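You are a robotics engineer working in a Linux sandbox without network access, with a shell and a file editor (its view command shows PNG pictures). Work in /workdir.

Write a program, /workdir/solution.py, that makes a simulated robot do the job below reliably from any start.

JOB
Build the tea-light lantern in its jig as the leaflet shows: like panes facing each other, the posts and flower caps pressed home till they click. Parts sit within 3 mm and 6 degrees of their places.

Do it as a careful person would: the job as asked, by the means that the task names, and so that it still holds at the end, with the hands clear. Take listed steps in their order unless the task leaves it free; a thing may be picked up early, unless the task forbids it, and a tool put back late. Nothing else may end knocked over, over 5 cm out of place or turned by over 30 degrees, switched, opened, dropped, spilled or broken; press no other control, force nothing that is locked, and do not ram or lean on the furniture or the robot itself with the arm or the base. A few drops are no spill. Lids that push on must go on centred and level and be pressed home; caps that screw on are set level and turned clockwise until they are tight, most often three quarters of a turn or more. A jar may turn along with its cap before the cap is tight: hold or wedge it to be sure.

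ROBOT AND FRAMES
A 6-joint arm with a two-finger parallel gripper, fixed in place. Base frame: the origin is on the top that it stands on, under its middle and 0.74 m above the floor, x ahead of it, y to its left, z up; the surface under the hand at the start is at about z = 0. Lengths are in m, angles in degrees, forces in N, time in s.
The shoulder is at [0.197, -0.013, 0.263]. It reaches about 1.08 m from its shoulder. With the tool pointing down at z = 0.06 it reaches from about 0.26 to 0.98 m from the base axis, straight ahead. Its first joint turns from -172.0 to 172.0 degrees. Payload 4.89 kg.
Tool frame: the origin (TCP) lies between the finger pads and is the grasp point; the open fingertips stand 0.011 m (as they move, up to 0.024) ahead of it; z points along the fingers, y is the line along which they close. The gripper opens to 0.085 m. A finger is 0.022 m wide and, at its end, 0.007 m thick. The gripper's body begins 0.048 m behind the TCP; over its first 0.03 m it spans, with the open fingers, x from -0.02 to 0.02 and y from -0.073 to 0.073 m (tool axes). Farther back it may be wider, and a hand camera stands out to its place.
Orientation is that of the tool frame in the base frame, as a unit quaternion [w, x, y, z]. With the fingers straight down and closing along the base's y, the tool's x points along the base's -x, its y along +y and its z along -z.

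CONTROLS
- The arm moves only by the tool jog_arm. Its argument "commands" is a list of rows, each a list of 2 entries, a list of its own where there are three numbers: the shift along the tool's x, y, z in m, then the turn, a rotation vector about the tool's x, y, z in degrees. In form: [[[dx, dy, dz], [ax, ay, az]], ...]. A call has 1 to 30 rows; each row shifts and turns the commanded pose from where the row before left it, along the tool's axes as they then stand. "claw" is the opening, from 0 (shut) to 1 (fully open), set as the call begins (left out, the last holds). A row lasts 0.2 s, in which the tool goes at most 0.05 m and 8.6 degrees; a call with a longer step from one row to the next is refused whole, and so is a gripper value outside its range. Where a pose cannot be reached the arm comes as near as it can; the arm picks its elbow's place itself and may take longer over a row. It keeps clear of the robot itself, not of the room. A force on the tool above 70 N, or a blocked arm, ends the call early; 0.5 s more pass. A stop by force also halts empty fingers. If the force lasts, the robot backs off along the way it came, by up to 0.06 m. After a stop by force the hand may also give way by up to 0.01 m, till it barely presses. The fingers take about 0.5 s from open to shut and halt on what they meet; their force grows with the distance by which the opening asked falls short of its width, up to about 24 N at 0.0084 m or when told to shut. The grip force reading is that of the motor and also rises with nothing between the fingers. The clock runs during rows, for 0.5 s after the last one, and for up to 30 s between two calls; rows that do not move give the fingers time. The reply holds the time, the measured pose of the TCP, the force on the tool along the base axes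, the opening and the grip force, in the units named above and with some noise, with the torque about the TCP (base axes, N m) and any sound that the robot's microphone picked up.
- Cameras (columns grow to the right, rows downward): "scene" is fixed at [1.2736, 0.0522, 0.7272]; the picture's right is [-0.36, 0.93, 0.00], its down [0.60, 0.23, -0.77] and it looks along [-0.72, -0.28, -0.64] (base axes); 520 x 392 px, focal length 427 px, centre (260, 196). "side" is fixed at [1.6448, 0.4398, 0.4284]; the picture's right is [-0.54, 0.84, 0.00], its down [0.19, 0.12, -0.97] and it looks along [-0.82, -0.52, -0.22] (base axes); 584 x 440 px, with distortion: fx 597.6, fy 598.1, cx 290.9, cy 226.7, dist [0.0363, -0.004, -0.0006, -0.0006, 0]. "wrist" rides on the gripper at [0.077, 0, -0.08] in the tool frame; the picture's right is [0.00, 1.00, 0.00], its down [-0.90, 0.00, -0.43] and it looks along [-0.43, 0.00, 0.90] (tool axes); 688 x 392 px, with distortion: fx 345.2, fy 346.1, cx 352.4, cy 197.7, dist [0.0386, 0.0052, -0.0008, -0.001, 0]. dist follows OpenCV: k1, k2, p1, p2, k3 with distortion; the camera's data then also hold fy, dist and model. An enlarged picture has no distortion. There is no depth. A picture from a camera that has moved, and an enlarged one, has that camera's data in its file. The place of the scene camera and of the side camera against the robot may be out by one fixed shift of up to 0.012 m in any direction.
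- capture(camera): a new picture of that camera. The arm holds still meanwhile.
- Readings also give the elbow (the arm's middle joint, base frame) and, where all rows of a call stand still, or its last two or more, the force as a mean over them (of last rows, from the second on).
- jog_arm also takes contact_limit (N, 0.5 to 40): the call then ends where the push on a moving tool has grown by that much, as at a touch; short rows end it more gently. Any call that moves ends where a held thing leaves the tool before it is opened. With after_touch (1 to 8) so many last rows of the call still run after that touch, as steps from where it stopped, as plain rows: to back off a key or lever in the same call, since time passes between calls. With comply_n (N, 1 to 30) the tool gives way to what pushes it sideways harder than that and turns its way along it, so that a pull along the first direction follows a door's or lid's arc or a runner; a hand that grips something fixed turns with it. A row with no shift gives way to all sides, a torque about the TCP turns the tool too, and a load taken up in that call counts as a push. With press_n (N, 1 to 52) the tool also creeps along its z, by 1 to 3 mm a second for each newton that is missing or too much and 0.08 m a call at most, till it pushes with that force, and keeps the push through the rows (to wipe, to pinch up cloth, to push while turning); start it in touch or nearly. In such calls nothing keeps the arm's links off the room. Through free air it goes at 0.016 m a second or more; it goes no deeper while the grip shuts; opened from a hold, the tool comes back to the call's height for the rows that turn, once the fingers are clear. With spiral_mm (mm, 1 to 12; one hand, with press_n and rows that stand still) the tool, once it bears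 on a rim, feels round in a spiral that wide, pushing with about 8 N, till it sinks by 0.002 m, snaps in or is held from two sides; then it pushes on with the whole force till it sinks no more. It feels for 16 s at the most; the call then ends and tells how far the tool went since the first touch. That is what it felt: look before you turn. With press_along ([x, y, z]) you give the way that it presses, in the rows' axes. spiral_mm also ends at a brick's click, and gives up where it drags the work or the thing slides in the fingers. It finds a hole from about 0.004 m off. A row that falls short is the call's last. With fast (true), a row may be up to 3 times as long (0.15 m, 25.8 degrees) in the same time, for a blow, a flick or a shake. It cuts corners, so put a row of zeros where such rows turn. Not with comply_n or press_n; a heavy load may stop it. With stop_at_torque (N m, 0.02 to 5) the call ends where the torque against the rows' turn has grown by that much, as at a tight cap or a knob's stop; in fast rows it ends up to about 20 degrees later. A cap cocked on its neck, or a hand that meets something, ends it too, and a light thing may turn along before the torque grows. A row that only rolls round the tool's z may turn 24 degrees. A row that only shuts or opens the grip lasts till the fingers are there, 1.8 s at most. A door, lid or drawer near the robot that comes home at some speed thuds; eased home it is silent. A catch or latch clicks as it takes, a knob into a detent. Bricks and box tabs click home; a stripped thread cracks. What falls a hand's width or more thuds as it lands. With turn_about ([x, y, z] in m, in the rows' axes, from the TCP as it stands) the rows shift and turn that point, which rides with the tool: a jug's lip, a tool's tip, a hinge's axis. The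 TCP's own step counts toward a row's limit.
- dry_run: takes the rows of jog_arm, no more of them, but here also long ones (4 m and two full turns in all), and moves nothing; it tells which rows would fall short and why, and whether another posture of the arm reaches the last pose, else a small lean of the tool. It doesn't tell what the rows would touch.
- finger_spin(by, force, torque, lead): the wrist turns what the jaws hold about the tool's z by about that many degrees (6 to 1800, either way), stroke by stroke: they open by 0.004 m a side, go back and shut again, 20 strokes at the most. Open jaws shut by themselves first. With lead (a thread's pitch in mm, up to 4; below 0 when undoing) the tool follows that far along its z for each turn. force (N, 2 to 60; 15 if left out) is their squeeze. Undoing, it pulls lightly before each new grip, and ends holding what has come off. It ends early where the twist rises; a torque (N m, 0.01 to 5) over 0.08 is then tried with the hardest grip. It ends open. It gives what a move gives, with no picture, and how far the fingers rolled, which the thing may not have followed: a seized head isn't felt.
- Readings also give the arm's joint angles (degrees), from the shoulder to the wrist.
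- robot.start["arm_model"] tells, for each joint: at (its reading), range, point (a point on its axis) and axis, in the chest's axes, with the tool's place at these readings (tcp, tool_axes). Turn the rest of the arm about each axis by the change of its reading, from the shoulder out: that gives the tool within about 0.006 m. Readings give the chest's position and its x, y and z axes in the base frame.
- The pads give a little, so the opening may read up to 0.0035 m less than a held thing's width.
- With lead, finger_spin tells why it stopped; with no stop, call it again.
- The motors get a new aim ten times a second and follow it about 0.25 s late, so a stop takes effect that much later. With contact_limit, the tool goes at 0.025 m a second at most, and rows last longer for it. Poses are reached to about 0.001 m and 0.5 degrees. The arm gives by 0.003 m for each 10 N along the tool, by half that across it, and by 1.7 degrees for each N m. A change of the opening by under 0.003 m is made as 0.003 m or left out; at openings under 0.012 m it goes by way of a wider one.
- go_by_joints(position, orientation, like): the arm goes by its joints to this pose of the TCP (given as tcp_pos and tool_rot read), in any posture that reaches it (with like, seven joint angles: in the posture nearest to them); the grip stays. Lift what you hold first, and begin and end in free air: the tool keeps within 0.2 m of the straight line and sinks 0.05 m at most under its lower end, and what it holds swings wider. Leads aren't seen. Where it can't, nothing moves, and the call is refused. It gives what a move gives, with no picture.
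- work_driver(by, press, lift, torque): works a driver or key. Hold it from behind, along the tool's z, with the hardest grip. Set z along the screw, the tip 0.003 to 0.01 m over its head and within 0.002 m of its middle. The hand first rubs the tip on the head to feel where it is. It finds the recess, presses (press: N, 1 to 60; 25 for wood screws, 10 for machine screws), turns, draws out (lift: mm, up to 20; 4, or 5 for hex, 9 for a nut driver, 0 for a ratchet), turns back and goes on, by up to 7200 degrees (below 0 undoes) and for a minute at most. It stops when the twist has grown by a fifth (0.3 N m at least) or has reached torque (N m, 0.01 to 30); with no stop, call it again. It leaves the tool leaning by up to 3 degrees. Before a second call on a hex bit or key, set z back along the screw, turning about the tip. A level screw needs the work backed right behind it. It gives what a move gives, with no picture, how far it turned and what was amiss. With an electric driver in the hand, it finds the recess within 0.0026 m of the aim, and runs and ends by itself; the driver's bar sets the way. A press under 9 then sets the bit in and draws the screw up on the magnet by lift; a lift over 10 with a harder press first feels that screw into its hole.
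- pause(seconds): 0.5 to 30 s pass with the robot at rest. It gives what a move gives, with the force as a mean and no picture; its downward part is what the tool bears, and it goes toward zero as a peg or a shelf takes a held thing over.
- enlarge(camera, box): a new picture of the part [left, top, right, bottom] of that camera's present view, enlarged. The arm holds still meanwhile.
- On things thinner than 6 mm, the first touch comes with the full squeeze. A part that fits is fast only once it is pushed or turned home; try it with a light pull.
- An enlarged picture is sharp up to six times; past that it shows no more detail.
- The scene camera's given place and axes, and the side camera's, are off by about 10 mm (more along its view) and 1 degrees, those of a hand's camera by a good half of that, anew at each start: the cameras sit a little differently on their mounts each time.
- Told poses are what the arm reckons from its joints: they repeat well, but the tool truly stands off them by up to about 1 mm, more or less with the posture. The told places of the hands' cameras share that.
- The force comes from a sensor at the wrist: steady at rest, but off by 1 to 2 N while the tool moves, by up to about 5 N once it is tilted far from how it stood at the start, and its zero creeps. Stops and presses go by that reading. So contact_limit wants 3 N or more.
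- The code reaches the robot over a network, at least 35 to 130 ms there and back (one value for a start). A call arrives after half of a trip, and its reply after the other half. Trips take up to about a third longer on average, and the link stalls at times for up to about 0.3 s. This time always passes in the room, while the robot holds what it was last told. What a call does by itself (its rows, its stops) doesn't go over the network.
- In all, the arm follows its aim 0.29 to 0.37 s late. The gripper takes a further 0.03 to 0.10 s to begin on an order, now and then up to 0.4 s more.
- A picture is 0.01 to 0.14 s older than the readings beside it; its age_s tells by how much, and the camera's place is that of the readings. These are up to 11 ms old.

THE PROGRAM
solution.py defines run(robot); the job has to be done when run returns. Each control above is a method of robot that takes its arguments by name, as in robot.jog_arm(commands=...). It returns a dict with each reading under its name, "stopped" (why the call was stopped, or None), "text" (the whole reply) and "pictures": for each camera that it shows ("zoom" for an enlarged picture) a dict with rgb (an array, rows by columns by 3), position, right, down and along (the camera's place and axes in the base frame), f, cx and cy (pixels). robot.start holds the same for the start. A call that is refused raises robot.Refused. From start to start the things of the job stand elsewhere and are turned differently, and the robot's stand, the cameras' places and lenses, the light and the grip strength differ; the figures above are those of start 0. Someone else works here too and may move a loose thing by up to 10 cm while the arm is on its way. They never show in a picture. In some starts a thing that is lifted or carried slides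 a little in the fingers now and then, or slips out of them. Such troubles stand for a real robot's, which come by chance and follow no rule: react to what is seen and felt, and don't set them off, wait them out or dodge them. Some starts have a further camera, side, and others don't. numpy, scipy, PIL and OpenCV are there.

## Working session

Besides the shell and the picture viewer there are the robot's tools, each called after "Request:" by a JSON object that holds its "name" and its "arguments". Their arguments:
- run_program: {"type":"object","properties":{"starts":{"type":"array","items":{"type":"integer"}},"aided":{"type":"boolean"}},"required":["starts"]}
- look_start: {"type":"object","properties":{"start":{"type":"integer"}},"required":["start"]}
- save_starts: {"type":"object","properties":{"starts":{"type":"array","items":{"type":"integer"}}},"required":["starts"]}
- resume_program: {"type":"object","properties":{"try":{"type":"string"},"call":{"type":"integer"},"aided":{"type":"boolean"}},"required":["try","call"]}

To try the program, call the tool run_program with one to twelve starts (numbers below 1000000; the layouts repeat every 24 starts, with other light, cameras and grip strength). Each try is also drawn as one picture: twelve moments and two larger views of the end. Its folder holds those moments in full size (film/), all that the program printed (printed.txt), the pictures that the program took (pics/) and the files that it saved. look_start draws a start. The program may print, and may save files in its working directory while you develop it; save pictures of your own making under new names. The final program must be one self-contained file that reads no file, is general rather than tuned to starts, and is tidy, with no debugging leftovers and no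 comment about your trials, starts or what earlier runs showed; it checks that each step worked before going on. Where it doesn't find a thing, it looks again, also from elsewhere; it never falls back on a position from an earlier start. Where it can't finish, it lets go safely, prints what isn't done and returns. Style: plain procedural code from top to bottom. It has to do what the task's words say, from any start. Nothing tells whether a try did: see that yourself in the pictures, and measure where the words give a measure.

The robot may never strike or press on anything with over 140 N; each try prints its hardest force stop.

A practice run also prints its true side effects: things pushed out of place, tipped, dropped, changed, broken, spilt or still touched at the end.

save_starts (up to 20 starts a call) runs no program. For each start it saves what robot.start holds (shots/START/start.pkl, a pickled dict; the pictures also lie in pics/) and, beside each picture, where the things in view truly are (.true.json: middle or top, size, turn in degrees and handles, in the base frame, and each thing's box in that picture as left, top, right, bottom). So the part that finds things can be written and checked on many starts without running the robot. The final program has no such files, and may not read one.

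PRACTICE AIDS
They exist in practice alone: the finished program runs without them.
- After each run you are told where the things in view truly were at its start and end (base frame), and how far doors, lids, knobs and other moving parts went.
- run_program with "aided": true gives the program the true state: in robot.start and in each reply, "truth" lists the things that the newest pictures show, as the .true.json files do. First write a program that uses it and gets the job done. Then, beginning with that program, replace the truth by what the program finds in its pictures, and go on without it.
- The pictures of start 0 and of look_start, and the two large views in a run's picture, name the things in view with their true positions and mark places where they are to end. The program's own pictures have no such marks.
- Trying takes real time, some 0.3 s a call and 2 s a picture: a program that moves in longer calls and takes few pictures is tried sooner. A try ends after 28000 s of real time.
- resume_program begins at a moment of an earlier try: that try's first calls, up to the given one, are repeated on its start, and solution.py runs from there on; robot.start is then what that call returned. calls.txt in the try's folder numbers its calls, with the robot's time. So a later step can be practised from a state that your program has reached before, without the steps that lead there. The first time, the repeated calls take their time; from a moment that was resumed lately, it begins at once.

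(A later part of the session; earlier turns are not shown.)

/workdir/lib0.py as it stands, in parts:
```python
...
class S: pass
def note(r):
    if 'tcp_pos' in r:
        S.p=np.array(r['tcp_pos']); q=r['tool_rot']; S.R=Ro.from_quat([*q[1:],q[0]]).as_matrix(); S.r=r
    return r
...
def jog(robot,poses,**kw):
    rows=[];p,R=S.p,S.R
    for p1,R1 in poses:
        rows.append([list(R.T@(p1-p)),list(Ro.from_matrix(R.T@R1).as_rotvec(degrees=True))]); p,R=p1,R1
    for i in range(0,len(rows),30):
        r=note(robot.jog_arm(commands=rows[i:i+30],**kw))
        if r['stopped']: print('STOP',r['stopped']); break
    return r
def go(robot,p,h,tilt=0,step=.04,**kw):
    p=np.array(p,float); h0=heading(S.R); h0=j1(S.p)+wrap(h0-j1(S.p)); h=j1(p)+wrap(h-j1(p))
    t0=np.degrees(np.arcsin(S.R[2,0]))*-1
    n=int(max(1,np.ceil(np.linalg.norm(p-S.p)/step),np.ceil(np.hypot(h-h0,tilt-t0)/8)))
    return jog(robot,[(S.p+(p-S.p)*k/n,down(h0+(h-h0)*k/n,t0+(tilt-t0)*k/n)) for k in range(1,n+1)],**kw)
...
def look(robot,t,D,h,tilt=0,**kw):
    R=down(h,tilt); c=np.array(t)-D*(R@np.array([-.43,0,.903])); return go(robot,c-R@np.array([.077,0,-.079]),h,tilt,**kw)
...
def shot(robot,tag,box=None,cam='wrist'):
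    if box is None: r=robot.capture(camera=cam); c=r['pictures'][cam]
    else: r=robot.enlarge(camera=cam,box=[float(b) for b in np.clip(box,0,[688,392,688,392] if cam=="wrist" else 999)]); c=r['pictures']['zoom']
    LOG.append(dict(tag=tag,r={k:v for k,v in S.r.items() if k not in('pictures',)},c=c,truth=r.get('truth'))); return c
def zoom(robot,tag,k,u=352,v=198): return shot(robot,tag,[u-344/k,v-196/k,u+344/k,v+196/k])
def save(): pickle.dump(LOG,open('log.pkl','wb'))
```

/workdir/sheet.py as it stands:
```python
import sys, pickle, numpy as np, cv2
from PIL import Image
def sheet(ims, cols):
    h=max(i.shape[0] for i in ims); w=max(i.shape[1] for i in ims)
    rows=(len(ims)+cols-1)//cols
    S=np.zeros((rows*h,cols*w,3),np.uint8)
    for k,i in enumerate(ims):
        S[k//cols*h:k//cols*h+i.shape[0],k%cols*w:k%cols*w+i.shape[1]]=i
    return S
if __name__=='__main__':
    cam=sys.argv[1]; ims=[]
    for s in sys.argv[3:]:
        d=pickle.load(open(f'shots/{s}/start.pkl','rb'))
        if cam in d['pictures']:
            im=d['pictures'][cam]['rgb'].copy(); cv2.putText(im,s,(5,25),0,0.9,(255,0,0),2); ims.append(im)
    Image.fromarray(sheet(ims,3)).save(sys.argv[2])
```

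```bash
cd /workdir; cat > sh.py <<'E'
import sys,pickle
from sheet import *
def load(run):
    import glob
    return pickle.load(open(glob.glob(f'runs/{int(run):03d}_*/log.pkl')[0],'rb'))
if __name__=='__main__':
    L=load(sys.argv[1]); ims=[]
    for i in sys.argv[3:]:
        e=L[int(i)]; im=e['c']['rgb'].copy(); cv2.putText(im,f"{i} {e['tag']}",(5,20),0,0.6,(255,0,0),2); ims.append(im)
    Image.fromarray(sheet(ims,int(sys.argv[2]))).save('pics/a.png')
E
ls runs; python3 - <<'E'
from sh import *
import glob
from scipy.spatial.transform import Rotation as Ro
L=load(sorted(glob.glob('runs/*'))[-1][5:8])
for i,e in enumerate(L):
    c=e['c'];q=e['r']['tool_rot'];R=Ro.from_quat([*q[1:],q[0]]).as_matrix()
    print(i,e['tag'],c['rgb'].shape,c['f'],c.get('fy'),c['cx'],c['cy'],(R.T@(c['position']-e['r']['tcp_pos'])).round(4),(R.T@c['along']).round(4),e['r']['tcp_pos'],e['r']['stopped'])
E
```

```text
002_start3
004_start2
005_start2
006_start2
0 foot0 (392, 688, 3) 345.2 346.1 352.4 197.7 [ 0.0765 -0.0003 -0.0788] [-4.321e-01  2.000e-04  9.018e-01] [0.5106, -0.285, 0.1921] None
1 footz0 (389, 688, 3) 517.3 None 343.8 193.6 [ 0.0765 -0.0003 -0.0787] [-4.324e-01 -2.000e-04  9.017e-01] [0.5106, -0.285, 0.1921] None
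2 foot45 (392, 688, 3) 345.2 346.1 352.4 197.7 [ 0.0767 -0.0009 -0.0792] [-0.4301  0.      0.9028] [0.5226, -0.313, 0.192] None
3 footz45 (389, 688, 3) 517.3 None 343.8 193.6 [ 0.0767 -0.0008 -0.0791] [-4.301e-01 -1.000e-04  9.028e-01] [0.5226, -0.313, 0.192] None
4 foot90 (392, 688, 3) 345.2 346.1 352.4 197.7 [ 0.0774 -0.0008 -0.0787] [-4.320e-01 -8.000e-04  9.019e-01] [0.55, -0.3237, 0.1919] None
5 footz90 (389, 688, 3) 517.3 None 343.8 193.6 [ 0.0774 -0.0007 -0.0787] [-0.432  -0.001   0.9019] [0.55, -0.3237, 0.1919] None
6 foot-45 (392, 688, 3) 345.2 346.1 352.4 197.7 [ 0.0762 -0.0001 -0.0791] [-4.288e-01  6.000e-04  9.034e-01] [0.5217, -0.2576, 0.1919] None
7 footz-45 (389, 688, 3) 517.3 None 343.8 193.6 [ 0.0762 -0.0001 -0.0791] [-4.287e-01  8.000e-04  9.034e-01] [0.5217, -0.2576, 0.1919] None
8 foot-90 (392, 688, 3) 345.2 346.1 352.4 197.7 [ 0.0766  0.0008 -0.0793] [-4.299e-01  6.000e-04  9.029e-01] [0.5505, -0.2458, 0.1923] None
9 footz-90 (389, 688, 3) 517.3 None 343.8 193.6 [ 0.0766  0.0008 -0.0793] [-4.298e-01  9.000e-04  9.029e-01] [0.5505, -0.2458, 0.1923] None
10 foot-150 (392, 688, 3) 345.2 346.1 352.4 197.7 [ 0.0774  0.0007 -0.0788] [-4.292e-01  5.000e-04  9.033e-01] [0.5842, -0.265, 0.1918] None
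11 footz-150 (389, 688, 3) 517.3 None 343.8 193.6 [ 0.0773  0.0006 -0.0787] [-4.290e-01  7.000e-04  9.033e-01] [0.5842, -0.265, 0.1918] None
12 socket (389, 688, 3) 1716.6 None 345.6 192.6 [ 0.0765 -0.0005 -0.0789] [-0.4309  0.0018  0.9024] [0.5105, -0.2368, 0.0929] None
13 ring (389, 688, 3) 756.7 None 344.3 193.4 [ 0.0766 -0.0004 -0.0787] [-0.4317  0.0012  0.902 ] [0.5579, -0.2848, 0.0927] None
14 cup (389, 688, 3) 1030.8 None 344.7 193.2 [ 0.0763 -0.0004 -0.079 ] [-0.4318  0.0025  0.9019] [0.6389, -0.122, 0.0931] None
15 tea (389, 688, 3) 1030.8 None 344.7 193.2 [ 0.0763 -0.0002 -0.0793] [-0.4298 -0.      0.903 ] [0.5423, -0.1, 0.0937] None
16 roof0 (389, 688, 3) 449.2 None 343.7 193.6 [ 0.0767 -0.0004 -0.0789] [-4.315e-01  1.000e-04  9.021e-01] [0.6829, -0.2579, 0.1673] None
17 roof-90 (389, 688, 3) 449.2 None 343.7 193.6 [ 0.0767  0.0008 -0.0788] [-4.307e-01  7.000e-04  9.025e-01] [0.7154, -0.2275, 0.1666] None
18 caps (389, 688, 3) 349.2 None 347.1 194.6 [ 0.0766 -0.0001 -0.0788] [-0.431   0.001   0.9023] [0.8886, -0.2478, 0.1483] None
19 caps (389, 688, 3) 1030.8 None 344.7 193.2 [ 0.0766 -0.0001 -0.079 ] [-0.4315  0.001   0.9021] [0.8886, -0.2478, 0.1483] None
20 posts-17 (392, 688, 3) 345.2 346.1 352.4 197.7 [ 0.0761 -0.0006 -0.079 ] [-0.4304  0.003   0.9026] [0.3456, -0.1565, 0.2217] None
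21 post-17 (389, 688, 3) 1716.6 None 345.6 192.6 [ 0.0761 -0.0007 -0.079 ] [-0.4301  0.0035  0.9028] [0.3456, -0.1565, 0.2217] None
22 posts-107 (392, 688, 3) 345.2 346.1 352.4 197.7 [ 0.0767  0.0007 -0.0791] [-4.297e-01 -2.000e-04  9.030e-01] [0.3566, -0.1514, 0.2214] None
23 post-107 (389, 688, 3) 1716.6 None 345.6 192.6 [ 0.0767  0.0007 -0.079 ] [-4.297e-01 -3.000e-04  9.030e-01] [0.3566, -0.1514, 0.2214] None
24 posts-150 (392, 688, 3) 345.2 346.1 352.4 197.7 [ 0.077   0.0005 -0.0789] [-0.4282  0.      0.9037] [0.3617, -0.1555, 0.2215] None
25 post-150 (389, 688, 3) 1716.6 None 345.6 192.6 [ 0.077   0.0005 -0.0789] [-4.282e-01  2.000e-04  9.038e-01] [0.3617, -0.1555, 0.2215] None
26 panes5 (392, 688, 3) 345.2 346.1 352.4 197.7 [ 0.0767 -0.0007 -0.0789] [-4.316e-01  6.000e-04  9.020e-01] [0.31, -0.4229, 0.2467] None
27 panes-85 (392, 688, 3) 345.2 346.1 352.4 197.7 [ 0.0765 -0.0001 -0.0791] [-0.4297  0.0034  0.903 ] [0.3376, -0.3896, 0.247] None
28 panes-175 (392, 688, 3) 345.2 346.1 352.4 197.7 [ 0.0774  0.0004 -0.0791] [-0.4297 -0.001   0.9031] [0.3705, -0.417, 0.2467] None
```

```bash
cd /workdir; python3 sh.py 6 2 0 3 12 13 14 15 16 19
```

```text
(no output)
```

View /workdir/pics/a.png

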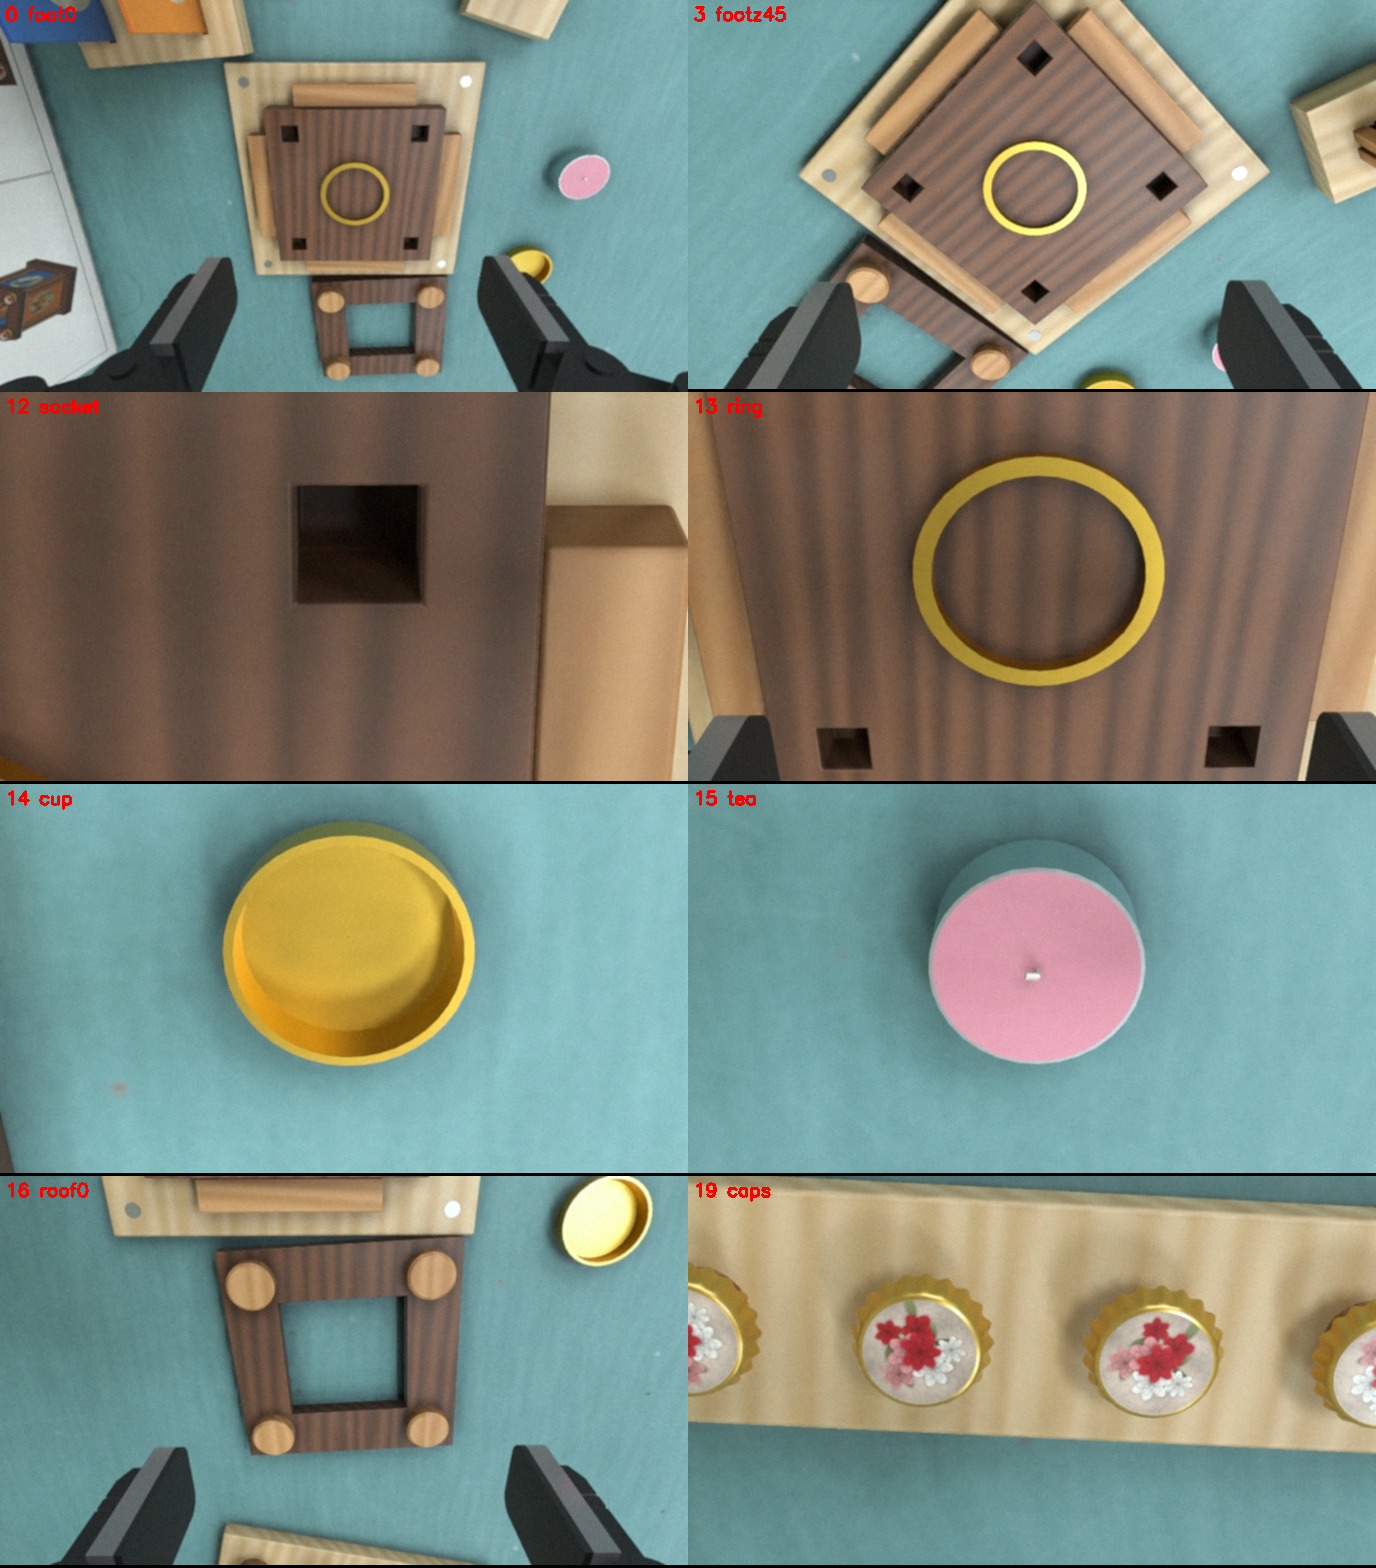

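```bash
cd /workdir; python3 sh.py 6 2 20 21 22 25 26 27
```

```text
(no output)
```

View /workdir/pics/a.png

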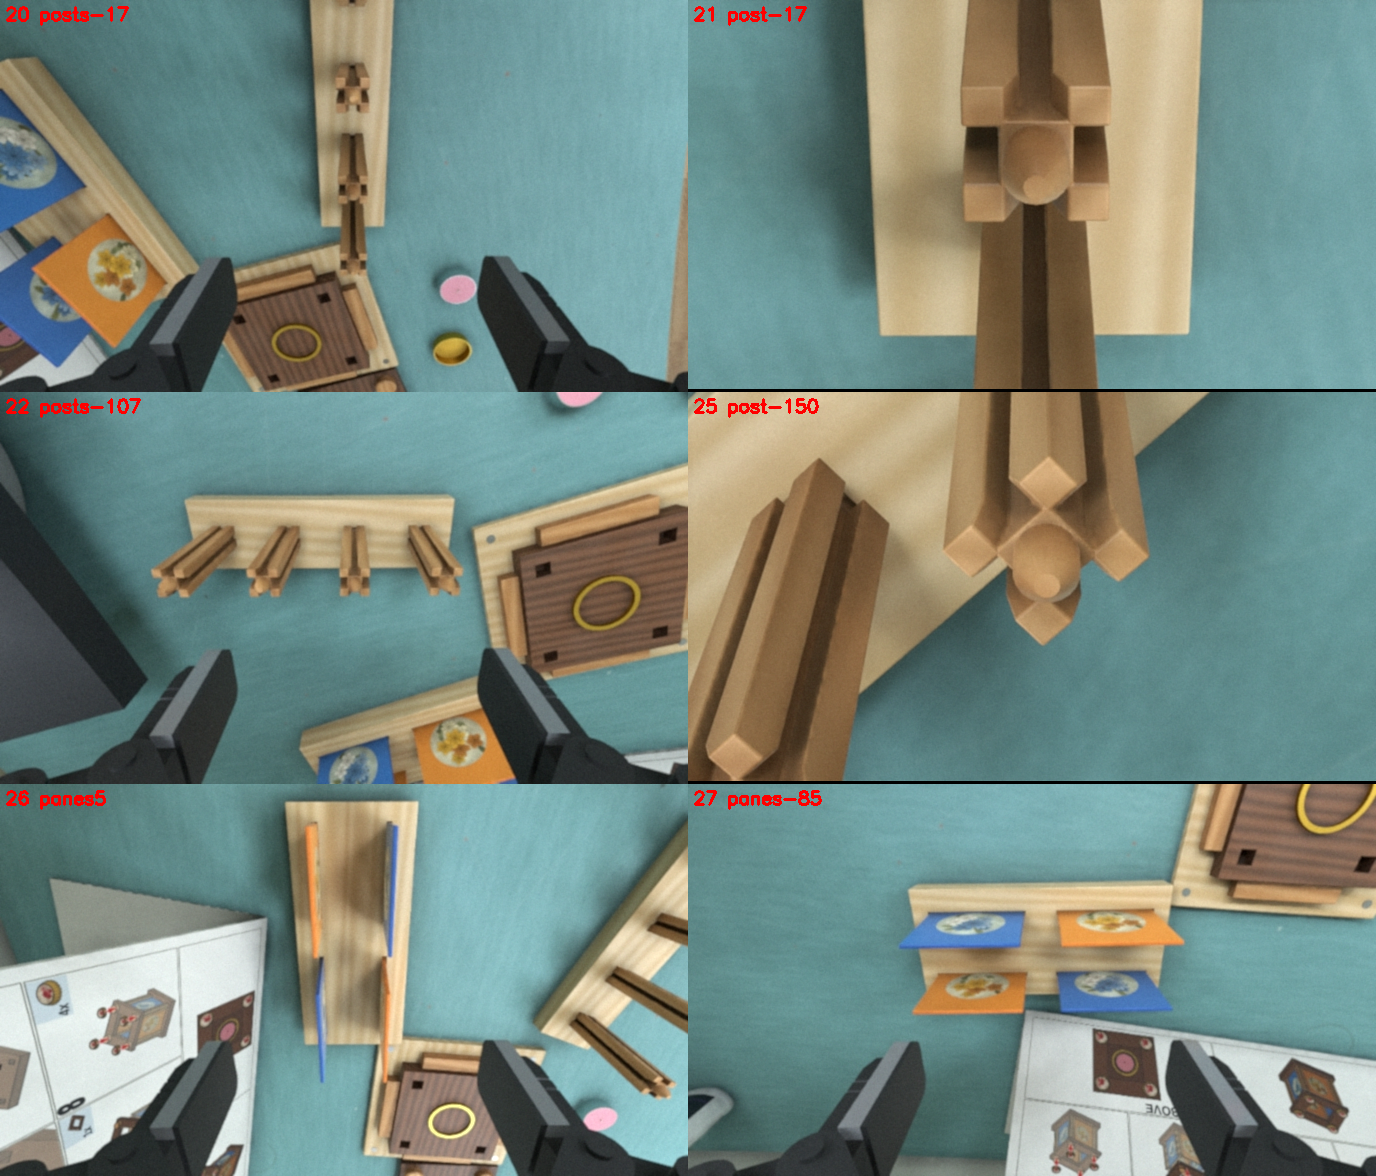

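```bash
cd /workdir; cat > vis0.py <<'E'
import numpy as np, cv2
from scipy.spatial.transform import Rotation as Ro
from scipy.optimize import least_squares
from scipy.ndimage import gaussian_filter1d
def axes(c):
    M=np.array([c['right'],c['down'],c['along']]).T; u,_,v=np.linalg.svd(M); return u@v
CAM_R=np.array([[0,1,0],[-.9028,0,-.43],[-.43,0,.9028]]).T
CAM_R=Ro.from_matrix(CAM_R).as_matrix()
CAM_P=np.array([.077,0,-.079])
def campose(e,m,mode='tcp'):
    c=e['c']; A=axes(c)
    p=c['position'] if mode=='cam' else np.array(e['r']['tcp_pos'])+A@CAM_R.T@CAM_P
    return p+A@CAM_R.T@m[:3], A@Ro.from_rotvec(m[3:6]).as_matrix()
def project(c,pose,X,half=.5):
    d=(X-pose[0])@pose[1]; x,y=d[:,0]/d[:,2],d[:,1]/d[:,2]
    if 'dist' in c:
        k1,k2,p1,p2,k3=c['dist']; r=x*x+y*y; g=1+r*(k1+r*(k2+r*k3))
        x,y=x*g+2*p1*x*y+p2*(r+2*x*x),y*g+p1*(r+2*y*y)+2*p2*x*y
    return np.c_[c['f']*x+c['cx']-half,c.get('fy',c['f'])*y+c['cy']-half]
def seg(a,b,n,out,w):
    a,b=np.array(a,float),np.array(b,float); t=(np.arange(n)+.5)[:,None]/n
    return np.c_[a+(b-a)*t,np.tile((b-a)/np.linalg.norm(b-a),(n,1)),np.tile(out,(n,1)),np.tile(w,(n,1))]
def square(c,h,n,w,frac=.8):
    c=np.array(c,float);o=[]
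    for d in np.array([[1,0,0],[0,1,0],[-1,0,0],[0,-1,0]]):
        t=np.cross([0,0,1],d); o.append(seg(c+h*d-h*frac*t,c+h*d+h*frac*t,n,d,w))
    return np.vstack(o)
def circle(c,r,n,w):
    a=np.arange(n)*2*np.pi/n; o=np.c_[np.cos(a),np.sin(a),0*a]
    return np.c_[np.array(c)+r*o,np.cross([0,0,1],o),o,np.tile(w,(n,1))]
def place(E,p,R):
    return np.c_[E[:,:3]@R.T+p,E[:,3:6]@R.T,E[:,6:9]@R.T,E[:,9:]]
def rz(a): return Ro.from_euler('z',a,degrees=True).as_matrix()
def find_edges(c,pose,E,reach):
    u=project(c,pose,E[:,:3]); t=project(c,pose,E[:,:3]+1e-4*E[:,3:6])-u; t/=np.linalg.norm(t,axis=1)[:,None]
    n=np.c_[t[:,1],-t[:,0]]; o=project(c,pose,E[:,:3]+1e-4*E[:,6:9])-u; n*=np.sign((n*o).sum(1))[:,None]
    scale=c['f']/np.median((E[:,:3]-pose[0])@pose[1][:,2]); w=max(3,reach*scale)
    s=np.arange(-w-2,w+2.01,.5); img=c['rgb'].astype(np.float32); prof=0
    for k in (-2,-1,0,1,2):
        q=u[:,None]+s[None,:,None]*n[:,None]+k*t[:,None]
        prof=prof+cv2.remap(img,q[...,0].astype('f4'),q[...,1].astype('f4'),cv2.INTER_LINEAR,borderMode=cv2.BORDER_REPLICATE)/5
    g=-gaussian_filter1d((prof*E[:,None,9:]).sum(2),2,axis=1,order=1)*2
    i=g[:,4:-4].argmax(1)+4; r=np.arange(len(E)); a,b,d=g[r,i-1],g[r,i],g[r,i+1]
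    off=s[i]+.25*(a-d)/np.minimum(a-2*b+d,-1e-6)
    H,W=img.shape[:2]
    ok=(b>1.5)&(b>=a)&(b>=d)&(u[:,0]>w)&(u[:,0]<W-w)&(u[:,1]>w)&(u[:,1]<H-w)
    return u+off[:,None]*n,n,ok,scale
def draw(c,pose,E,k=1,hits=None):
    im=cv2.resize(c['rgb'],None,fx=k,fy=k,interpolation=cv2.INTER_CUBIC)
    for x,y in (project(c,pose,E[:,:3])+.5)*k-.5:
        if abs(x)<1e4 and abs(y)<1e4: cv2.circle(im,(int(round(x*16)),int(round(y*16))),14,(0,255,0),-1,cv2.LINE_AA,4)
    return im
E
cat > t1.py <<'E'
from vis0 import *; from sh import *
L=load(6)
def foot(x):
    pitch,hs,ri,ro,zr,ho=x[4:10]
    E=[square([a*pitch,b*pitch,0],hs,5,[-.5,-.3,-.2]) for a in(-1,1) for b in(-1,1)]
    E+=[circle([0,0,zr],ri,40,[-.3,-.7,.3]),circle([0,0,zr],ro,40,[.3,.7,-.3])]
    return place(np.vstack(E),x[:3],rz(x[3]))
for mode in ['tcp','cam']:
  for name,idx in [('zoom',[1,3,5,7,9,11,12,13]),('native',[0,2,4,6,8,10]),('all',range(14))]:
    x=np.array([.55,-.285,.027,0,.048,.006,.0235,.0275,.004,.066, 0,0,0,0,0,0,.5])
    for it,reach in enumerate([.008,.005,.003,.002,.001,.001]):
        H=[find_edges(L[i]['c'],campose(L[i],x[10:],mode),foot(x),reach) for i in idx]
        free=[0,1,3,10,11,12,13,14,15]+([5,6,7,8] if it>2 else [])+([4] if it>2 and name!='native' else [])+([16] if name=='all' and it>2 else [])
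        def res(y):
            z=x.copy(); z[free]=y; E=foot(z)
            return np.concatenate([(((project(L[i]['c'],campose(L[i],z[10:],mode),E[:,:3],z[16])-h[0])*h[1]).sum(1)/h[3]*1e3)[h[2]] for i,h in zip(idx,H)])
        s=least_squares(res,x[free],loss='cauchy',f_scale=reach*200,x_scale='jac'); x[free]=s.x
    print(mode,name,np.round(x[:3]*1e3,2),x[3].round(2),np.round(x[4:10]*1e3,2),np.round(x[10:13]*1e3,2),np.degrees(x[13:16]).round(2),x[16].round(2),np.median(abs(s.fun)).round(3),len(s.fun))
    if name=='zoom':
        np.save(f'm6_{mode}.npy',x)
        for i,h in zip(idx,H):
            def r1(y):
                z=x.copy(); z[[0,1]]+=y; return (((project(L[i]['c'],campose(L[i],z[10:],mode),foot(z)[:,:3])-h[0])*h[1]).sum(1)/h[3]*1e3)[h[2]]
            print('   ',L[i]['tag'],(least_squares(r1,[0,0],loss='cauchy',f_scale=.2,x_scale=1e-3).x*1e3).round(2),end='')
        print()
E
python3 t1.py
```

```text
tcp zoom [ 549.92 -284.92   27.  ] -0.01 [47.98  6.16 22.9  27.13  4.18 66.  ] [-0.19 -1.82 -7.05] [-0.    0.09  0.3 ] 0.5 0.072 1100
    footz0 [-0.07 -0.  ]    footz45 [ 0.1  -0.03]    footz90 [-0.09  0.05]    footz-45 [ 0.06 -0.02]    footz-90 [-0.06  0.02]    footz-150 [ 0.05 -0.01]    socket [-0.04  0.12]    ring [ 0.02 -0.01]
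tcp native [ 549.9  -284.94   27.  ] 2.53 [48.    6.07 22.84 27.13  4.24 66.  ] [-0.11 -6.78 -7.11] [-0.07  1.14 -2.01] 0.5 0.078 960
tcp all [ 549.91 -284.93   27.  ] 0.0 [47.92  6.12 22.84 27.09  4.2  66.  ] [-0.31 -1.77 -6.79] [0.01 0.05 0.28] 0.64 0.083 2060
cam zoom [ 550.65 -285.31   27.  ] -0.01 [48.    6.17 22.91 27.16  4.16 66.  ] [-0.4  -2.12 -7.45] [0.07 0.15 0.31] 0.5 0.111 1100
    footz0 [-0.12  0.06]    footz45 [0.14 0.  ]    footz90 [-0.08  0.12]    footz-45 [-0.22 -0.15]    footz-90 [ 0.09 -0.14]    footz-150 [0.12 0.06]    socket [-0.02  0.1 ]    ring [-0.01  0.01]
cam native [ 550.65 -285.24   27.  ] -7.24 [48.    6.07 22.83 27.13  4.3  66.  ] [-0.97 13.06 -7.36] [ 0.   -3.07  6.79] 0.5 0.105 960
cam all [ 550.66 -285.3    27.  ] -0.02 [47.97  6.12 22.85 27.13  4.23 66.  ] [-0.51 -1.98 -7.33] [0.1  0.09 0.31] 0.72 0.118 2060
```

```bash
cd /workdir; cat > t2.py <<'E'
from vis0 import *; from sh import *
L=load(6); m=np.load('m6_tcp.npy')[10:]
def fit(name,model,x,free,idx,reaches=(.003,.002,.001,.0007),late=()):
    x=np.array(x,float)
    for it,reach in enumerate(reaches):
        H=[find_edges(L[i]['c'],campose(L[i],m),model(x),reach) for i in idx]
        fr=list(free)+(list(late) if it>0 else [])
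        def res(y):
            z=x.copy(); z[fr]=y; E=model(z)
            return np.concatenate([(((project(L[i]['c'],campose(L[i],m),E[:,:3])-h[0])*h[1]).sum(1)/h[3]*1e3)[h[2]] for i,h in zip(idx,H)])
        s=least_squares(res,x[fr],loss='cauchy',f_scale=reach*200,x_scale='jac'); x[fr]=s.x
    print(name,np.round(x[:3]*1e3,2),x[3].round(2),np.round(x[4:]*1e3,2),np.median(abs(s.fun)).round(3),len(s.fun))
    return [draw(L[i]['c'],campose(L[i],m),model(x)) for i in idx]
ims=[]
W=[.5,.3,.2]
if __name__=='__main__':
  ims+=fit('post',lambda x:place(np.vstack([square([a*x[4],b*x[4],0],x[5],4,W,.7) for a in(-1,1) for b in(-1,1)]+[circle([0,0,x[6]],x[7],12,W)]),x[:3],rz(x[3])),[.354,-.16,.117,163,.0065,.0025,.01,.0015],[0,1,2,3],[21,23,25],(.002,.001,.0007,.0005),[4,5,6,7])[1:]
  ims+=fit('cup',lambda x:place(np.vstack([circle([0,0,0],x[4],40,[.5,.5,-1]),circle([0,0,0],x[5],40,[-.5,-.5,0])]),x[:3],rz(x[3])),[.639,-.122,.011,0,.0225,.0205],[0,1],[14],late=[4,5])
  ims+=fit('tea',lambda x:place(np.vstack([circle([0,0,0],x[4],40,[1,-1,0]),circle([0,0,0],x[5],40,[0,1,0])]),x[:3],rz(x[3])),[.542,-.1,.015,0,.018,.019],[0,1],[15],late=[4,5])
  ims+=fit('roof',lambda x:place(np.vstack([circle([a*x[4],b*x[4],x[5]],x[6],20,W) for a in(-1,1) for b in(-1,1)]+[square([0,0,0],x[7],15,[.5,-.7,-.7]),square([0,0,0],x[8],15,[-.5,.7,.7])]),x[:3],rz(x[3])),[.715,-.258,.012,3,.048,.009,.013,.066,.034],[0,1,3],[16,17],late=[2,4,5,6,7,8])[:1]
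  ims+=fit('cap',lambda x:place(np.vstack([circle([0,a*x[5],0],x[4],40,[0,-.5,1]) for a in (-.5,.5)]),x[:3],rz(x[3])),[.906,-.251,.029,-13,.012,.052],[0,1,3],[19],late=[4,5])
  Image.fromarray(sheet(ims,2)).save('pics/a.png')
E
python3 t2.py
```

```text
post [ 353.7  -159.95  117.51] 162.98 [6.4  2.55 9.27 1.52] 0.061 216
cup [ 638.1  -122.92   11.  ] 0.0 [22.49 20.69] 0.015 70
tea [ 542.95 -100.18   15.  ] 0.0 [18.43 19.12] 0.03 80
roof [ 714.66 -257.74   10.19] 3.21 [47.94  9.61 12.8  67.32 34.7 ] 0.127 350
cap [ 906.76 -251.34   29.  ] -13.29 [12.59 52.06] 0.02 77
```

View /workdir/pics/a.png

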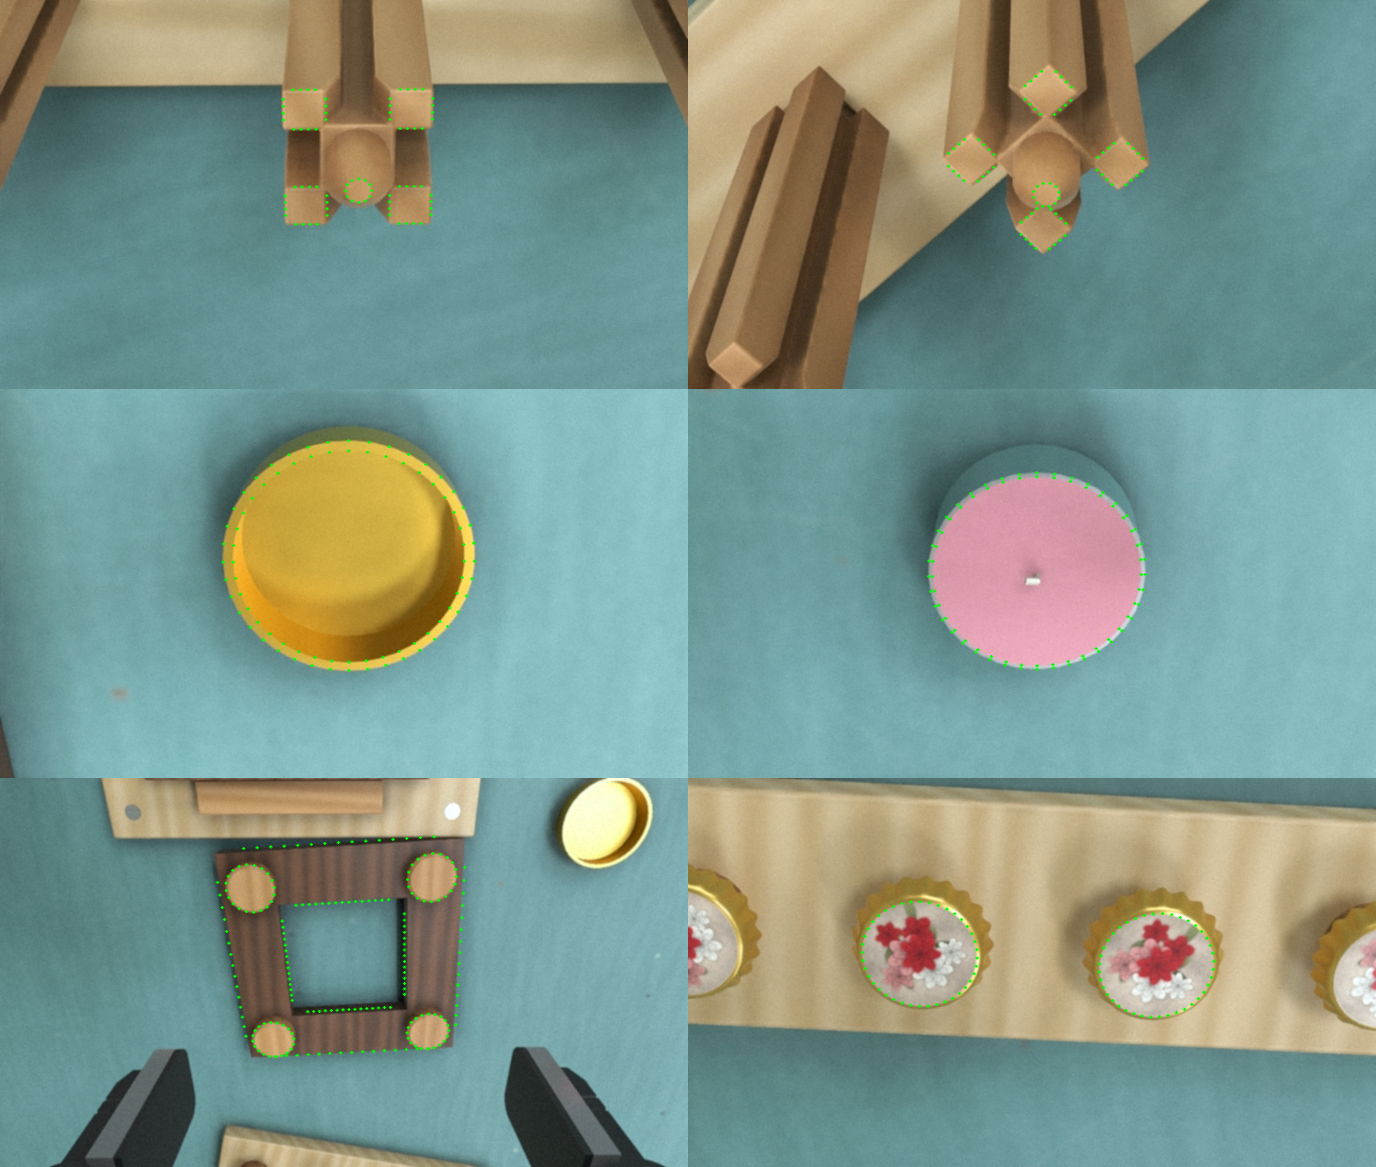

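```bash
cd /workdir; cat > exp.py <<'E'
def run(robot):
    note(robot.start)
    go(robot,[.5,-.25,.25],0)
    def pr(t): print(t,S.r['time_s'],S.r['tcp_pos'],S.r['tool_rot'],S.r['ft_force'],S.r['joint angles'])
    for h in [0,90,-90,-170]:
        look(robot,[.55,-.2,.05],.25,h)
        look(robot,[.639,-.122,.01],.18,h); pr('moved'); c=zoom(robot,f'cup{h}a',3); print(c['position'],c['along'],c['right'],c['age_s'])
        note(robot.pause(seconds=.5)); pr('pause');c=zoom(robot,f'cup{h}b',3); print(c['position'],c['along'],c['right'],c['age_s'])
        note(robot.pause(seconds=1)); pr('pause');c=zoom(robot,f'cup{h}c',3); print(c['position'],c['along'],c['right'],c['age_s'])
    go(robot,[.6,-.2,.2],-90);go(robot,[.6,-.2,.2],0);pr('at')
    for i in range(6): note(robot.jog_arm(commands=[[[0,0,0],[0,0,0]]])); pr('zero')
    for i in range(6):
        note(robot.jog_arm(commands=[[[.03,.02,0],[0,0,5]]])); note(robot.jog_arm(commands=[[[0,0,0],[0,0,-5]],[[-.03,-.02,0],[0,0,0]]])); pr('back')
    for i in range(8): note(robot.jog_arm(commands=[[[0.0002,0,0],[0,0,0]]])); pr('small')
    for c in [.7,.5,.3,.2,.1,0.05,0]:
        note(robot.jog_arm(commands=[[[0,0,0],[0,0,0]]],claw=c)); print(c,S.r['gripper_width'],S.r['grip_force'],S.r['time_s']); shot(robot,f'claw{c}')
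    go(robot,[.8,-.1,.04],0)
    r=jog(robot,[(S.p+[0,0,-.01*k],S.R) for k in (1,2,3)],contact_limit=4); print(r['text'])
    r=note(robot.pause(seconds=.5)); print(r['text'])
    for i in range(3): note(robot.jog_arm(commands=[[[0,0,0.0005],[0,0,0]]])); pr('down')
    go(robot,[.8,-.1,.04],0,claw=1)
    r=jog(robot,[(S.p+[0,0,-.01*k],S.R) for k in (1,2,3,4)],contact_limit=4); print(r['text'])
    go(robot,[.8,-.1,.04],0,claw=.55)
    r=jog(robot,[(S.p+[0,0,-.01*k],S.R) for k in (1,2,3,4)],contact_limit=4); print(r['text'])
    go(robot,[.8,-.1,.1],0,claw=1)
    save()
E
cat lib0.py exp.py > solution.py
```

```text
(no output)
```

Request:
{"name": "run_program", "arguments": {"starts": [2], "aided": true}}

```text
start 2: the program ran to its end; ended at 92 s after 82 calls; force stops 0; side effects: none; picture: runs/007_start2/film.png
truly, at the start (base frame, m): brass cup middle [0.639, -0.122, 0.006], turned 7.0 degrees; pink tea light middle [0.542, -0.1, 0.008], turned -101.0 degrees; orange pane middle [0.394, -0.388, 0.054], turned -175.0 degrees; blue pane middle [0.279, -0.399, 0.054], turned -175.0 degrees; orange pane middle [0.284, -0.456, 0.054], turned -175.0 degrees; blue pane middle [0.399, -0.445, 0.054], turned -175.0 degrees; roof frame middle [0.715, -0.258, 0.011], turned -177.0 degrees; corner post middle [0.406, -0.176, 0.068], turned 163.0 degrees; corner post middle [0.354, -0.16, 0.068], turned 163.0 degrees; corner post middle [0.301, -0.144, 0.068], turned 163.0 degrees; corner post middle [0.249, -0.128, 0.068], turned 163.0 degrees; flower cap middle [0.924, -0.175, 0.026], turned 167.0 degrees; flower cap middle [0.912, -0.226, 0.026], turned -143.0 degrees; flower cap middle [0.9, -0.276, 0.026], turned -93.0 degrees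; flower cap middle [0.889, -0.327, 0.026], turned -43.0 degrees; post stand middle [0.327, -0.152, 0.01], turned 163.0 degrees
truly, at the end (base frame, m): brass cup middle [0.639, -0.122, 0.006], turned 7.0 degrees; pink tea light middle [0.542, -0.1, 0.008], turned -101.0 degrees; orange pane middle [0.394, -0.388, 0.054], turned -175.0 degrees; blue pane middle [0.279, -0.399, 0.054], turned -175.0 degrees; orange pane middle [0.284, -0.456, 0.054], turned -175.0 degrees; blue pane middle [0.399, -0.445, 0.054], turned -175.0 degrees; roof frame middle [0.715, -0.258, 0.011], turned -177.0 degrees; corner post middle [0.406, -0.176, 0.068], turned 163.0 degrees; corner post middle [0.354, -0.16, 0.068], turned 163.0 degrees; corner post middle [0.301, -0.144, 0.068], turned 163.0 degrees; corner post middle [0.249, -0.128, 0.068], turned 163.0 degrees; flower cap middle [0.924, -0.175, 0.026], turned 167.0 degrees; flower cap middle [0.912, -0.226, 0.026], turned -143.0 degrees; flower cap middle [0.9, -0.276, 0.026], turned -93.0 degrees; flower cap middle [0.889, -0.327, 0.026], turned -43.0 degrees; peg strip middle [0.906, -0.251, 0.014], turned 167.0 degrees
hest position: [-0.0002, -0.0001, 0.2629]
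chest axes: [[1.0, 0.0, 0.0], [0.0, 1.0, 0.0], [0.0, 0.0, 1.0]]
stopped in row 3: the force on the tool changed by as much as was asked; the commanded pose now lies on the row's line, as far along as the tool got
time_s: 81.2
tcp_pos: [0.7991, -0.0995, 0.0239]
tool_rot: [0.002, 0.001, 1.0, 0.0]
ft_force: [0.0, -0.2, 0.8]
mean force: [0.15, -0.17, 0.77]
moment: [0.02, -0.01, 0.02]
gripper_width: 0.0
grip_force: 20.2
joint angles: [-18.1, 52.4, 0.0, 78.5, 131.1, 89.9, -17.9]
elbow: [0.3819, -0.0979, 0.5221]
chest position: [-0.0002, -0.0001, 0.2629]
chest axes: [[1.0, 0.0, 0.0], [0.0, 1.0, 0.0], [0.0, 0.0, 1.0]]
down 82.1 [0.7991, -0.0995, 0.0239] [0.002, 0.001, 1.0, 0.0] [-0.1, 0.1, 0.7] [-18.1, 52.4, 0.0, 78.5, 131.1, 89.9, -17.9]
down 83.1 [0.7991, -0.0995, 0.0238] [0.002, 0.001, 1.0, 0.0] [-0.2, -0.1, 2.5] [-18.1, 52.4, 0.0, 78.5, 131.0, 89.9, -17.9]
down 84.1 [0.7991, -0.0995, 0.0238] [0.001, 0.001, 1.0, 0.0] [-1.3, 0.1, 4.9] [-18.1, 52.4, 0.0, 78.5, 131.0, 89.9, -17.9]
STOP stopped in row 4: the force on the tool changed by as much as was asked; the commanded pose now lies on the row's line, as far along as the tool got
time_s: 87.3
tcp_pos: [0.7999, -0.1004, 0.0108]
tool_rot: [0.001, -0.003, 1.0, 0.0]
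ft_force: [-0.1, -0.3, 1.9]
moment: [0.03, -0.03, 0.0]
gripper_width: 0.0852
grip_force: 0.5
joint angles: [-18.1, 53.7, 0.0, 78.2, 132.0, 90.0, -18.4]
elbow: [0.388, -0.1001, 0.5149]
joints allow a turn about the tool's z of: [190.0, -150.0]
chest position: [-0.0002, -0.0001, 0.2629]
chest axes: [[1.0, 0.0, 0.0], [0.0, 1.0, 0.0], [0.0, 0.0, 1.0]]
stopped in row 4: the force on the tool changed by as much as was asked; the commanded pose now lies on the row's line, as far along as the tool got
STOP stopped in row 3: the force on the tool changed by as much as was asked; the commanded pose now lies on the row's line, as far along as the tool got
time_s: 90.8
tcp_pos: [0.8003, -0.0998, 0.0215]
tool_rot: [0.0, 0.002, 1.0, 0.0]
ft_force: [-0.5, -0.1, 1.0]
moment: [0.01, -0.08, 0.02]
gripper_width: 0.0468
grip_force: 0.1
joint angles: [-18.0, 52.8, 0.0, 78.1, 130.9, 90.0, -17.8]
elbow: [0.384, -0.0978, 0.52]
joints allow a turn about the tool's z of: [190.0, -150.0]
chest position: [-0.0002, -0.0001, 0.2629]
chest axes: [[1.0, 0.0, 0.0], [0.0, 1.0, 0.0], [0.0, 0.0, 1.0]]
stopped in row 3: the force on the tool changed by as much as was asked; the commanded pose now lies on the row's line, as far along as the tool got
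```

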